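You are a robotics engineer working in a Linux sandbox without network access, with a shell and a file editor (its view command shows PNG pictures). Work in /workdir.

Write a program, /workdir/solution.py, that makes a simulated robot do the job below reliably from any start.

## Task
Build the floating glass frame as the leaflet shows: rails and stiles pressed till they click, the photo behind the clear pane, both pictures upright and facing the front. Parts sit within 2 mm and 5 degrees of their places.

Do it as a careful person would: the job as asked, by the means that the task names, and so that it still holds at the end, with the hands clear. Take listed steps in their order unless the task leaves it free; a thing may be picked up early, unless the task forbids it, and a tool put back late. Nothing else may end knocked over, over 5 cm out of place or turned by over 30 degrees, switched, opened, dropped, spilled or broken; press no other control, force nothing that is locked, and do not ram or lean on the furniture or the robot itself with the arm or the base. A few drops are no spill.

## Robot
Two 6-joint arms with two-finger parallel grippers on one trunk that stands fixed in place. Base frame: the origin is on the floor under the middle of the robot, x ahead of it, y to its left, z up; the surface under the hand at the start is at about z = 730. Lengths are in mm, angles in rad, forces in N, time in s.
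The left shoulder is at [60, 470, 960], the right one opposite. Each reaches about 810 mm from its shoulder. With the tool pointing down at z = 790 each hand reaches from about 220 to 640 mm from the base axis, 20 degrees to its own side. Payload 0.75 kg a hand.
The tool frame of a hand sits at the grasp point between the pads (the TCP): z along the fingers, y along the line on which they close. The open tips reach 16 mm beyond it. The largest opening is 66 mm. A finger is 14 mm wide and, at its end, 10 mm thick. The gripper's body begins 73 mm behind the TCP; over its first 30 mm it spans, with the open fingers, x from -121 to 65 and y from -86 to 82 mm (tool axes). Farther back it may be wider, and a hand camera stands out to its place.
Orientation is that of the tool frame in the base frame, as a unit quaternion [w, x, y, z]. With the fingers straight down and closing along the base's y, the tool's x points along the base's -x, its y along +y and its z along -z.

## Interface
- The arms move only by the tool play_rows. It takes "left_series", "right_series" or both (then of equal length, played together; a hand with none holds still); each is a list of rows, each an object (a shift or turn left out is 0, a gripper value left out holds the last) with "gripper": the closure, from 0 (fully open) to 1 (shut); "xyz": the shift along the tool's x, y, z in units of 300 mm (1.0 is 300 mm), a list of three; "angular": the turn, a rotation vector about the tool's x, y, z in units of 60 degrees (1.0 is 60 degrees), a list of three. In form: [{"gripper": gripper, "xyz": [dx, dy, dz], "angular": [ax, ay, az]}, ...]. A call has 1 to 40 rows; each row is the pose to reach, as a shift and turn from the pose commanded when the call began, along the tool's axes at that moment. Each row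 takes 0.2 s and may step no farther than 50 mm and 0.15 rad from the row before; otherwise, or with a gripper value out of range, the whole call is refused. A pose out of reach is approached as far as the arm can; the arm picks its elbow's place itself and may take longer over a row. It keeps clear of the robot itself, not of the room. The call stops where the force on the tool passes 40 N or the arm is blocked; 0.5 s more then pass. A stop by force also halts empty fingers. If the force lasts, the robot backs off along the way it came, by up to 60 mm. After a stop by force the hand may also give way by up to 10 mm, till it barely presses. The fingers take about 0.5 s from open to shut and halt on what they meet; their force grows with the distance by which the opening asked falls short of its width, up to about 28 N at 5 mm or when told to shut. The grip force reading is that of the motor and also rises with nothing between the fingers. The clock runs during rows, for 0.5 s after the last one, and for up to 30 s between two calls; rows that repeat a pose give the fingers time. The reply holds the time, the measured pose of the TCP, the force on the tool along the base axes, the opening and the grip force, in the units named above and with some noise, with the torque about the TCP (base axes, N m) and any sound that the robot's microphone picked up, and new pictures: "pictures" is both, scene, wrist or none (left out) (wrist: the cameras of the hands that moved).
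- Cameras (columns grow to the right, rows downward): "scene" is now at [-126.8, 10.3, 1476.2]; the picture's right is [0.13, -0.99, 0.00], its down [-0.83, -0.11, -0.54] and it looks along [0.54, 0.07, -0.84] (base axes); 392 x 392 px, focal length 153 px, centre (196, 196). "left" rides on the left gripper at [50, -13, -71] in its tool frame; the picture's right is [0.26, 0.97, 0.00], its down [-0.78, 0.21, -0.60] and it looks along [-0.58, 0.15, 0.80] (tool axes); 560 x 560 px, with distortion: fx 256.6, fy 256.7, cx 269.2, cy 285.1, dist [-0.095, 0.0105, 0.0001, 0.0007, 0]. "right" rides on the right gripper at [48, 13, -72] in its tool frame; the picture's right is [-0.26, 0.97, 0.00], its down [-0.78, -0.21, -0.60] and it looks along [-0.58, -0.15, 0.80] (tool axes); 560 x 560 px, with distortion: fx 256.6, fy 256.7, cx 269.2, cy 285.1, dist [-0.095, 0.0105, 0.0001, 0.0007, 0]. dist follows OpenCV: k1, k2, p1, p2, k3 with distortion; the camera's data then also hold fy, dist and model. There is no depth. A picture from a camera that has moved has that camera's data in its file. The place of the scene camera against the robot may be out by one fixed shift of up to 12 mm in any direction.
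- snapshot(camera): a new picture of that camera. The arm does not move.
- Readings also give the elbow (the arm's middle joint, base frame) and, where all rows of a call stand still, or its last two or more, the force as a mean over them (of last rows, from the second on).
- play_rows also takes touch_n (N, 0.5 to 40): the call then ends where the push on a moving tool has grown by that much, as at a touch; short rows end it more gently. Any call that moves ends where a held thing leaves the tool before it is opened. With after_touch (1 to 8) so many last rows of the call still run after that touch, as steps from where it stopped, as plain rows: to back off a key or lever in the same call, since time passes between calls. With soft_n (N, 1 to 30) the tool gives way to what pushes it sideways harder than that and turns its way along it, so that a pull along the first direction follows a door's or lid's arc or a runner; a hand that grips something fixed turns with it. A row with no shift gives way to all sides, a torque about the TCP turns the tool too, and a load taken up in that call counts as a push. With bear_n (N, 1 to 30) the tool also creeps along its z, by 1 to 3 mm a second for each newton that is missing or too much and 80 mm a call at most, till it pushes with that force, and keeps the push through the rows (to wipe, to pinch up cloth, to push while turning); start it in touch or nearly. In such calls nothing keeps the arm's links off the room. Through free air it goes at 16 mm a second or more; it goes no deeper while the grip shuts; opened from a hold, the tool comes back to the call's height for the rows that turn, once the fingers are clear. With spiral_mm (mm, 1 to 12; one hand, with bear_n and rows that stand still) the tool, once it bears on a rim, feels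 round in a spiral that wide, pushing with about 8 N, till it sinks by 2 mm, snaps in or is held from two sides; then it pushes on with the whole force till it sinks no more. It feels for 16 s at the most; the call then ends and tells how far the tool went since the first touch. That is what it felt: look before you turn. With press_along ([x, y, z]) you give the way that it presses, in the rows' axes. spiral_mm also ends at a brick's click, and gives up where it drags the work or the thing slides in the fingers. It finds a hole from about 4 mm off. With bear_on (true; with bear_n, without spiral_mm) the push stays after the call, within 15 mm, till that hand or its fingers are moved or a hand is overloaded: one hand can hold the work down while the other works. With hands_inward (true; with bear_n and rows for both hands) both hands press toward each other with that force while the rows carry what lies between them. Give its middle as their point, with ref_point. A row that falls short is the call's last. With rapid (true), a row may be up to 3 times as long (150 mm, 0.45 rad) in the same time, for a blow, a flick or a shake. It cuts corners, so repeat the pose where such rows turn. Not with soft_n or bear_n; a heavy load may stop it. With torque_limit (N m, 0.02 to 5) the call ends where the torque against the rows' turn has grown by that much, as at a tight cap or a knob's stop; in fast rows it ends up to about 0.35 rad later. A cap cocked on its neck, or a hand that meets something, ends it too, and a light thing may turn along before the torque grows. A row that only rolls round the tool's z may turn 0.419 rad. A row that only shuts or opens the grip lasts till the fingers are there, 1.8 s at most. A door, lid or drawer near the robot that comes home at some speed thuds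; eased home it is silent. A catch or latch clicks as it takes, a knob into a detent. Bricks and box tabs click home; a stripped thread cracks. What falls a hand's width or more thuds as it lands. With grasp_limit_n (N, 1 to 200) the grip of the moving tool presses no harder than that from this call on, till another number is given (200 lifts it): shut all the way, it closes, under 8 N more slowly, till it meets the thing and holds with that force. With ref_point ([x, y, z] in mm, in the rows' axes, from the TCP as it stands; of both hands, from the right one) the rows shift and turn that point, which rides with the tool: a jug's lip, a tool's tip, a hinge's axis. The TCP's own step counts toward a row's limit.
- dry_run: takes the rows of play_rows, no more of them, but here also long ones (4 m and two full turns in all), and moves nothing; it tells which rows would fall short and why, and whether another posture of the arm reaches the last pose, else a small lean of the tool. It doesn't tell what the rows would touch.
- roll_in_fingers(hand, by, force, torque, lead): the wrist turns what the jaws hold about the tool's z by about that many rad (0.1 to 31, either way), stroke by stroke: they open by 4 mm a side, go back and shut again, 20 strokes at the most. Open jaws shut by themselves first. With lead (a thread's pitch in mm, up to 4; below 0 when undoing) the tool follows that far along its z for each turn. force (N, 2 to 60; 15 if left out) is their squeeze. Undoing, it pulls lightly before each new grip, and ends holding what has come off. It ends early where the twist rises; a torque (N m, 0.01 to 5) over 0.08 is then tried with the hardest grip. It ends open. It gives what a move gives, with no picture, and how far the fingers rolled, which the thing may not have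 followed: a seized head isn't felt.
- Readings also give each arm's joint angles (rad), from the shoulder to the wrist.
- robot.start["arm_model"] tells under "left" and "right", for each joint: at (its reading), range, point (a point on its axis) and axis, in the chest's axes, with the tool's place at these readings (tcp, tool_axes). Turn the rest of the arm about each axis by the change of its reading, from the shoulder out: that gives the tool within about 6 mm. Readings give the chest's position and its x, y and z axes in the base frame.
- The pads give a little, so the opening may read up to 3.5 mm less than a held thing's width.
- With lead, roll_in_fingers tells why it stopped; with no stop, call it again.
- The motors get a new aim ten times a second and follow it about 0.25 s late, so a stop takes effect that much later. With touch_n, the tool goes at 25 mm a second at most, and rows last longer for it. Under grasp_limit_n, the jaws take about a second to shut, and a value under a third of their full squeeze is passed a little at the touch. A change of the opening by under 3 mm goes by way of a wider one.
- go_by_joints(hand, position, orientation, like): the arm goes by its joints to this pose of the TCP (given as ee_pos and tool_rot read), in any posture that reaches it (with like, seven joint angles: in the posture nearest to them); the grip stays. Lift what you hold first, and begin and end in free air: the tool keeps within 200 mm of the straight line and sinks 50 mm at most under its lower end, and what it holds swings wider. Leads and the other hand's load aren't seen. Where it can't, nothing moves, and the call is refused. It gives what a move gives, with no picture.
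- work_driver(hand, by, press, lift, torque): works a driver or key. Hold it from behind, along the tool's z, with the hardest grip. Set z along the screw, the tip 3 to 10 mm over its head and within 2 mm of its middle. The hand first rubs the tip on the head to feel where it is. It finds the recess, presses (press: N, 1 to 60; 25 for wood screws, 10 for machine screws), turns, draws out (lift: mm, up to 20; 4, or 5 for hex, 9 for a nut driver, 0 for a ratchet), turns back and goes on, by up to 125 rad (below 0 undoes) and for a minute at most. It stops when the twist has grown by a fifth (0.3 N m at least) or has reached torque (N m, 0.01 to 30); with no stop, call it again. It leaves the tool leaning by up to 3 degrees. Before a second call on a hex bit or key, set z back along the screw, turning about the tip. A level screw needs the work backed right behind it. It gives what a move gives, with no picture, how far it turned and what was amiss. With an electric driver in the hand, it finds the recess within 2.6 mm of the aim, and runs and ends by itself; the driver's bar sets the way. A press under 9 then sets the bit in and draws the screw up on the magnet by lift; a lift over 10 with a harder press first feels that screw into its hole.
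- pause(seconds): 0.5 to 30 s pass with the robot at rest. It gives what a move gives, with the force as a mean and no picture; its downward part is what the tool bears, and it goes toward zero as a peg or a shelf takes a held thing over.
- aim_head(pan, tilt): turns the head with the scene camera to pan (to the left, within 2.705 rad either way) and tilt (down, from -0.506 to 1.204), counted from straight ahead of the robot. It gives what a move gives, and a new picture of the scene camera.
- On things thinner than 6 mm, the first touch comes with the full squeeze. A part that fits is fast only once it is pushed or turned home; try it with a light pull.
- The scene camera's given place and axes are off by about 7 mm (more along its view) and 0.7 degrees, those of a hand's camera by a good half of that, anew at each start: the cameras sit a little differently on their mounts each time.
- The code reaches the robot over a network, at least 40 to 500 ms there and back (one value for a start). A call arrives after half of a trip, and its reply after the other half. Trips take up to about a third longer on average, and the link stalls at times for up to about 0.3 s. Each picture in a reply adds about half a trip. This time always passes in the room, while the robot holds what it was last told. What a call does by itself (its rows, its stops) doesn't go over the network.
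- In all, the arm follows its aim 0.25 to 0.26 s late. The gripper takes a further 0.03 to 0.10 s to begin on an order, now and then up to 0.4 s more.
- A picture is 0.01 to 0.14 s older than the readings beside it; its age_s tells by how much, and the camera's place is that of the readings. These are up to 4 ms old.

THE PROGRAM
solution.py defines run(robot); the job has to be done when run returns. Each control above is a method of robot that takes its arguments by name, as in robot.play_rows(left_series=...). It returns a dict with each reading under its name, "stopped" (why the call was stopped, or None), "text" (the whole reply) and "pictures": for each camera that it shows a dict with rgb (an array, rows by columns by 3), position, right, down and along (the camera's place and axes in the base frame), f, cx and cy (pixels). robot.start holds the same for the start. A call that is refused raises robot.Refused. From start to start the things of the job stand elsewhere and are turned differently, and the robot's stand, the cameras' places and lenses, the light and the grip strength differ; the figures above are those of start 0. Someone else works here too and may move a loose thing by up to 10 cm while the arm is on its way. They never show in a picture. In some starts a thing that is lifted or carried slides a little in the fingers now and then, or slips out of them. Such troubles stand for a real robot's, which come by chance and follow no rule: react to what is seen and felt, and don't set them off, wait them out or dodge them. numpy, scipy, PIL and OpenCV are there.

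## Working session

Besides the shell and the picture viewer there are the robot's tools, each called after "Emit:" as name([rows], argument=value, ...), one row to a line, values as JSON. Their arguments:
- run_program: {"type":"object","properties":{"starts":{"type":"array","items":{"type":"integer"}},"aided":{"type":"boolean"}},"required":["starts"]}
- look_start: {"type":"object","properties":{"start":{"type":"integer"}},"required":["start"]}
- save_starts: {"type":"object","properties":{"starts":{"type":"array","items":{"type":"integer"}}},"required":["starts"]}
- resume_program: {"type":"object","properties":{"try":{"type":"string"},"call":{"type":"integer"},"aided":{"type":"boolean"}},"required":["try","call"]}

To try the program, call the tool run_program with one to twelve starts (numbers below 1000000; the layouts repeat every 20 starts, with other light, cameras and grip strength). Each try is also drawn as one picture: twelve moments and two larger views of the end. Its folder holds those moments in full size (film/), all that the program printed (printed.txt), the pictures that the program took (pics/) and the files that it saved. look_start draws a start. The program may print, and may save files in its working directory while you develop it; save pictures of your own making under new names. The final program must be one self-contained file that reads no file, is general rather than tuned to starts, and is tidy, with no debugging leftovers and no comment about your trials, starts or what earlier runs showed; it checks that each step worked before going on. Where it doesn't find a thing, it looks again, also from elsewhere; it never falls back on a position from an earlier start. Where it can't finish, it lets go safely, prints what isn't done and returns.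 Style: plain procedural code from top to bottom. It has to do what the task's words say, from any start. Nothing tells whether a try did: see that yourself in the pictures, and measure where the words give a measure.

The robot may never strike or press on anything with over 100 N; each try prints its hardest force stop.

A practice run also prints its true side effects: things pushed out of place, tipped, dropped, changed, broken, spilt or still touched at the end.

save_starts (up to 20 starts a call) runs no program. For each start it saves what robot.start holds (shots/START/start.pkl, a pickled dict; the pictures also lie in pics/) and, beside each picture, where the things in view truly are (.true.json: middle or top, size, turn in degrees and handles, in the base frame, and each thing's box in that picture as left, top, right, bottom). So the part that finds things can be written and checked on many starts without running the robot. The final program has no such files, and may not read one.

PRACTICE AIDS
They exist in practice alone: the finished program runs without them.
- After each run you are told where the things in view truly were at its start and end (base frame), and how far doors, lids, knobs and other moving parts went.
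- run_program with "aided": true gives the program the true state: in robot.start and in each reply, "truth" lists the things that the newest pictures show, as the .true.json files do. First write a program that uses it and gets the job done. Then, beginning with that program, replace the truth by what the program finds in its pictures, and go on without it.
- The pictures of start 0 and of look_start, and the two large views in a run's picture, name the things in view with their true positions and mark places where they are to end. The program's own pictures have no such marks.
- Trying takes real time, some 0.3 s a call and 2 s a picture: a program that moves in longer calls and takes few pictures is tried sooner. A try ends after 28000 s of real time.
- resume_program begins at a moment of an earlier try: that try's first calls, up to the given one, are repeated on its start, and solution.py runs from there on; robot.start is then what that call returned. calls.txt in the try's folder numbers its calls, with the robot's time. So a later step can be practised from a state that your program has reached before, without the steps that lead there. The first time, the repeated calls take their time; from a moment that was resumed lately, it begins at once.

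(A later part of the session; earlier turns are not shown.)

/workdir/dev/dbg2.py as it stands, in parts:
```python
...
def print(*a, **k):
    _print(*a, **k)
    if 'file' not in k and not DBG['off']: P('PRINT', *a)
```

Emit:
run_program(starts=[252,253,254,255,256,257,258,259], aided=false)

```text
start 252: the program ran to its end; ended at 858 s after 391 calls; force stops 0; side effects: none; picture: runs/046_start252/film.png
truly, at the start (base frame, mm): sunset photo pane middle [443.0, 340.0, 816.0], turned -90.0 degrees; clear cover pane middle [518.0, 400.0, 816.0], turned -90.0 degrees; backdrop picture middle [538.0, -155.0, 850.0], turned -90.0 degrees; mortised bottom rail middle [371.0, 333.0, 751.0], turned 108.0 degrees; grooved stile middle [368.0, -82.0, 753.0], turned -88.0 degrees; grooved stile middle [360.0, -136.0, 753.0], turned -93.0 degrees; nailed top rail middle [380.0, -237.0, 747.0], turned -145.0 degrees; floating frame parts board middle [425.0, 100.0, 745.0], turned -90.0 degrees; weighted plinth middle [475.0, 100.0, 749.0], turned -90.0 degrees; floating glass frame leaflet middle [754.0, 101.0, 863.0], turned -83.0 degrees
truly, at the end (base frame, mm): sunset photo pane middle [443.0, 99.0, 844.0], turned -90.0 degrees; clear cover pane middle [440.0, 99.0, 844.0], turned 91.0 degrees; backdrop picture middle [504.0, 99.0, 852.0], turned -90.0 degrees; mortised bottom rail middle [442.0, 99.0, 764.0], turned 90.0 degrees; grooved stile middle [441.0, 156.0, 844.0], turned 90.0 degrees; grooved stile middle [442.0, 42.0, 844.0], turned 90.0 degrees; nailed top rail middle [442.0, 99.0, 922.0], turned -90.0 degrees; round foot middle [520.0, -395.0, 739.0], turned -90.0 degrees; finial collar middle [520.0, -475.0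, 735.0], turned -90.0 degrees; ball bead middle [520.0, -565.0, 744.0], turned -90.0 degrees
The bottom rail is in its place.
The first stile is in its place.
The second stile is in its place.
The photo pane is in its place.
The clear pane is in its place.
The top rail is in its place.
The backdrop is in its place.

start 253: the program ran to its end; ended at 863 s after 404 calls; force stops 0; side effects: none; picture: runs/046_start253/film.png
truly, at the start (base frame, mm): sunset photo pane middle [543.0, 290.0, 816.0], turned -90.0 degrees; clear cover pane middle [618.0, 350.0, 816.0], turned -90.0 degrees; backdrop picture middle [638.0, -205.0, 850.0], turned -90.0 degrees; mortised bottom rail middle [435.0, 290.0, 751.0], turned -86.0 degrees; grooved stile middle [468.0, -132.0, 753.0], turned -88.0 degrees; grooved stile middle [460.0, -186.0, 753.0], turned -93.0 degrees; nailed top rail middle [465.0, -270.0, 747.0], turned -2.0 degrees
truly, at the end (base frame, mm): sunset photo pane middle [546.0, 50.0, 844.0], turned -90.0 degrees; clear cover pane middle [543.0, 51.0, 844.0], turned -90.0 degrees; backdrop picture middle [607.0, 50.0, 852.0], turned -90.0 degrees; mortised bottom rail middle [545.0, 50.0, 764.0], turned -90.0 degrees; grooved stile middle [545.0, 107.0, 844.0], turned 88.0 degrees; grooved stile middle [545.0, -7.0, 844.0], turned 91.0 degrees; nailed top rail middle [545.0, 50.0, 922.0], turned 89.0 degrees
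The bottom rail is in its place.
The first stile is in its place.
The second stile is in its place.
The photo pane is in its place.
The clear pane is in its place.
The top rail is in its place.
The backdrop is in its place.

start 254: the program ran to its end; ended at 903 s after 412 calls; force stops 0; side effects: none; picture: runs/046_start254/film.png
truly, at the start (base frame, mm): sunset photo pane middle [443.0, 190.0, 816.0], turned -90.0 degrees; clear cover pane middle [518.0, 250.0, 816.0], turned -90.0 degrees; backdrop picture middle [538.0, -305.0, 850.0], turned -90.0 degrees; mortised bottom rail middle [375.0, 187.0, 751.0], turned -107.0 degrees; grooved stile middle [368.0, -232.0, 753.0], turned -88.0 degrees; grooved stile middle [360.0, -286.0, 753.0], turned -93.0 degrees; nailed top rail middle [423.0, -371.0, 747.0], turned -157.0 degrees; floating frame parts board middle [425.0, -50.0, 745.0], turned -90.0 degrees; weighted plinth middle [475.0, -50.0, 749.0], turned -90.0 degrees
truly, at the end (base frame, mm): sunset photo pane middle [442.0, -50.0, 844.0], turned -90.0 degrees; clear cover pane middle [439.0, -51.0, 844.0], turned -90.0 degrees; backdrop picture middle [502.0, -50.0, 852.0], turned -91.0 degrees; mortised bottom rail middle [441.0, -50.0, 764.0], turned 90.0 degrees; grooved stile middle [440.0, -107.0, 844.0], turned 89.0 degrees; grooved stile middle [441.0, 7.0, 844.0], turned 89.0 degrees; nailed top rail middle [441.0, -50.0, 922.0], turned -90.0 degrees; round foot middle [520.0, -545.0, 739.0], turned -90.0 degrees
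the bottom rail has slipped out of the fingers; trying again
The bottom rail is in its place.
The first stile is in its place.
The second stile is in its place.
The photo pane is in its place.
The clear pane is in its place.
The top rail is in its place.
The backdrop is in its place.

start 255: the program ran to its end; ended at 889 s after 363 calls; force stops 0; side effects: none; picture: runs/046_start255/film.png
truly, at the start (base frame, mm): sunset photo pane middle [443.0, 190.0, 816.0], turned -90.0 degrees; clear cover pane middle [518.0, 250.0, 816.0], turned -90.0 degrees; backdrop picture middle [538.0, -305.0, 850.0], turned -90.0 degrees; mortised bottom rail middle [354.0, 174.0, 751.0], turned 104.0 degrees; grooved stile middle [368.0, -232.0, 753.0], turned -88.0 degrees; grooved stile middle [360.0, -286.0, 753.0], turned -93.0 degrees; nailed top rail middle [365.0, -370.0, 747.0], turned -2.0 degrees; floating frame parts board middle [425.0, -50.0, 745.0], turned -90.0 degrees; weighted plinth middle [475.0, -50.0, 749.0], turned -90.0 degrees; round foot middle [520.0, -545.0, 739.0], turned -90.0 degrees; tapered stem middle [610.0, -545.0, 741.0], turned -90.0 degrees; finial collar middle [520.0, -625.0, 735.0], turned -90.0 degrees; candle cup middle [610.0, -625.0, 747.0], turned -90.0 degrees; spool spindle middle [700.0, -545.0, 745.0], turned -90.0 degrees; floating glass frame leaflet middle [760.0, -29.0, 863.0], turned -93.0 degrees; ball bead middle [520.0, -715.0, 744.0], turned -90.0 degrees
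truly, at the end (base frame, mm): sunset photo pane middle [443.0, -51.0, 844.0], turned -91.0 degrees; clear cover pane middle [440.0, -50.0, 844.0], turned -91.0 degrees; backdrop picture middle [503.0, -51.0, 852.0], turned -91.0 degrees; mortised bottom rail middle [441.0, -50.0, 764.0], turned -91.0 degrees; grooved stile middle [441.0, -107.0, 844.0], turned 90.0 degrees; grooved stile middle [442.0, 7.0, 844.0], turned 88.0 degrees; nailed top rail middle [441.0, -50.0, 922.0], turned -91.0 degrees; round foot middle [520.0, -545.0, 739.0], turned -90.0 degrees
The bottom rail is in its place.
The first stile is in its place.
The second stile is in its place.
The photo pane is in its place.
The clear pane is in its place.
The top rail is in its place.
The backdrop is in its place.

start 256: the program ran to its end; ended at 859 s after 425 calls; force stops 0; side effects: none; picture: runs/046_start256/film.png
truly, at the start (base frame, mm): sunset photo pane middle [493.0, 340.0, 816.0], turned -90.0 degrees; clear cover pane middle [568.0, 400.0, 816.0], turned -90.0 degrees; backdrop picture middle [588.0, -155.0, 850.0], turned -90.0 degrees; mortised bottom rail middle [385.0, 340.0, 751.0], turned -86.0 degrees; grooved stile middle [418.0, -82.0, 753.0], turned -88.0 degrees; grooved stile middle [410.0, -136.0, 753.0], turned -93.0 degrees; nailed top rail middle [411.0, -236.0, 747.0], turned 46.0 degrees; floating frame parts board middle [475.0, 100.0, 745.0], turned -90.0 degrees; weighted plinth middle [525.0, 100.0, 749.0], turned -90.0 degrees
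truly, at the end (base frame, mm): sunset photo pane middle [496.0, 103.0, 844.0], turned -90.0 degrees; clear cover pane middle [493.0, 104.0, 844.0], turned 90.0 degrees; backdrop picture middle [556.0, 103.0, 852.0], turned -90.0 degrees; mortised bottom rail middle [494.0, 103.0, 764.0], turned 90.0 degrees; grooved stile middle [494.0, 160.0, 844.0], turned 90.0 degrees; grooved stile middle [494.0, 46.0, 844.0], turned 91.0 degrees; nailed top rail middle [494.0, 103.0, 922.0], turned 90.0 degrees; round foot middle [570.0, -395.0, 739.0], turned -90.0 degrees; finial collar middle [570.0, -475.0, 735.0], turned -90.0 degrees; ball bead middle [570.0, -565.0, 744.0], turned -90.0 degrees
the bottom rail is not where it was; trying again
The bottom rail is in its place.
The first stile is in its place.
The second stile is in its place.
The photo pane is in its place.
The clear pane is in its place.
The top rail is in its place.
The backdrop is in its place.

start 257: the program ran to its end; ended at 680 s after 325 calls; force stops 0; side effects: none; picture: runs/046_start257/film.png
truly, at the start (base frame, mm): sunset photo pane middle [443.0, 240.0, 816.0], turned -90.0 degrees; clear cover pane middle [518.0, 300.0, 816.0], turned -90.0 degrees; backdrop picture middle [538.0, -255.0, 850.0], turned -90.0 degrees; mortised bottom rail middle [335.0, 240.0, 751.0], turned -86.0 degrees; grooved stile middle [368.0, -182.0, 753.0], turned -88.0 degrees; grooved stile middle [360.0, -236.0, 753.0], turned -93.0 degrees; nailed top rail middle [364.0, -336.0, 747.0], turned 179.0 degrees; floating frame parts board middle [425.0, 0.0, 745.0], turned -90.0 degrees; weighted plinth middle [475.0, 0.0, 749.0], turned -90.0 degrees; round foot middle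 [520.0, -495.0, 739.0], turned -90.0 degrees; floating glass frame leaflet middle [763.0, 57.0, 863.0], turned -98.0 degrees
truly, at the end (base frame, mm): sunset photo pane middle [443.0, 2.0, 844.0], turned -89.0 degrees; clear cover pane middle [440.0, 2.0, 844.0], turned 91.0 degrees; backdrop picture middle [503.0, 3.0, 852.0], turned -89.0 degrees; mortised bottom rail middle [441.0, 2.0, 764.0], turned -89.0 degrees; grooved stile middle [442.0, -55.0, 844.0], turned 92.0 degrees; grooved stile middle [441.0, 59.0, 844.0], turned 91.0 degrees; nailed top rail middle [441.0, 2.0, 922.0], turned -89.0 degrees; round foot middle [520.0, -495.0, 739.0], turned -90.0 degrees; finial collar middle [520.0, -575.0, 735.0], turned -90.0 degrees
The bottom rail is in its place.
The first stile is in its place.
the second stile has slipped out of the fingers; trying again
The second stile is in its place.
The photo pane is in its place.
The clear pane is in its place.
The top rail is in its place.
The backdrop is in its place.

start 258: the program ran to its end; ended at 950 s after 432 calls; force stops 0; side effects: none; picture: runs/046_start258/film.png
truly, at the start (base frame, mm): sunset photo pane middle [443.0, 290.0, 816.0], turned -90.0 degrees; clear cover pane middle [518.0, 350.0, 816.0], turned -90.0 degrees; backdrop picture middle [538.0, -205.0, 850.0], turned -90.0 degrees; mortised bottom rail middle [335.0, 290.0, 751.0], turned -86.0 degrees; grooved stile middle [368.0, -132.0, 753.0], turned -88.0 degrees; grooved stile middle [360.0, -186.0, 753.0], turned -93.0 degrees; nailed top rail middle [365.0, -270.0, 747.0], turned -2.0 degrees; floating frame parts board middle [425.0, 50.0, 745.0], turned -90.0 degrees; weighted plinth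 middle [475.0, 50.0, 749.0], turned -90.0 degrees
truly, at the end (base frame, mm): sunset photo pane middle [444.0, 52.0, 844.0], turned -90.0 degrees; clear cover pane middle [441.0, 52.0, 844.0], turned 90.0 degrees; backdrop picture middle [505.0, 53.0, 852.0], turned -90.0 degrees; mortised bottom rail middle [443.0, 52.0, 764.0], turned 90.0 degrees; grooved stile middle [443.0, -5.0, 844.0], turned 91.0 degrees; grooved stile middle [443.0, 109.0, 844.0], turned 89.0 degrees; nailed top rail middle [443.0, 52.0, 922.0], turned 90.0 degrees; round foot middle [520.0, -445.0, 739.0], turned -90.0 degrees; finial collar middle [520.0, -525.0, 735.0], turned -90.0 degrees; ball bead middle [520.0, -615.0, 744.0], turned -90.0 degrees
The bottom rail is in its place.
The first stile is in its place.
the grip on the second stile does not suit its place; trying again
The second stile is in its place.
The photo pane is in its place.
The clear pane is in its place.
the top rail has slipped out of the fingers; trying again
the top rail has slipped out of the fingers; trying again
The top rail is in its place.
The backdrop is in its place.

start 259: the program ran to its end; ended at 769 s after 377 calls; force stops 0; side effects: none; picture: runs/046_start259/film.png
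truly, at the start (base frame, mm): sunset photo pane middle [443.0, 290.0, 816.0], turned -90.0 degrees; clear cover pane middle [518.0, 350.0, 816.0], turned -90.0 degrees; backdrop picture middle [538.0, -205.0, 850.0], turned -90.0 degrees; mortised bottom rail middle [335.0, 290.0, 751.0], turned -86.0 degrees; grooved stile middle [368.0, -132.0, 753.0], turned -88.0 degrees; grooved stile middle [360.0, -186.0, 753.0], turned -93.0 degrees; nailed top rail middle [365.0, -270.0, 747.0], turned -2.0 degrees; floating frame parts board middle [425.0, 50.0, 745.0], turned -90.0 degrees; weighted plinth middle [475.0, 50.0, 749.0], turned -90.0 degrees; round foot middle [520.0, -445.0, 739.0], turned -90.0 degrees
truly, at the end (base frame, mm): sunset photo pane middle [448.0, 52.0, 844.0], turned -90.0 degrees; clear cover pane middle [445.0, 52.0, 844.0], turned 90.0 degrees; backdrop picture middle [508.0, 51.0, 852.0], turned -90.0 degrees; mortised bottom rail middle [446.0, 51.0, 764.0], turned -90.0 degrees; grooved stile middle [446.0, 108.0, 844.0], turned 90.0 degrees; grooved stile middle [446.0, -6.0, 844.0], turned 91.0 degrees; nailed top rail middle [446.0, 51.0, 922.0], turned 90.0 degrees; round foot middle [520.0, -445.0, 739.0], turned -90.0 degrees; finial collar middle [520.0, -525.0, 735.0], turned -90.0 degrees; ball bead middle [520.0, -615.0, 744.0], turned -90.0 degrees
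The bottom rail is in its place.
The first stile is in its place.
The second stile is in its place.
The photo pane is in its place.
The clear pane is in its place.
The top rail is in its place.
The backdrop is in its place.
```

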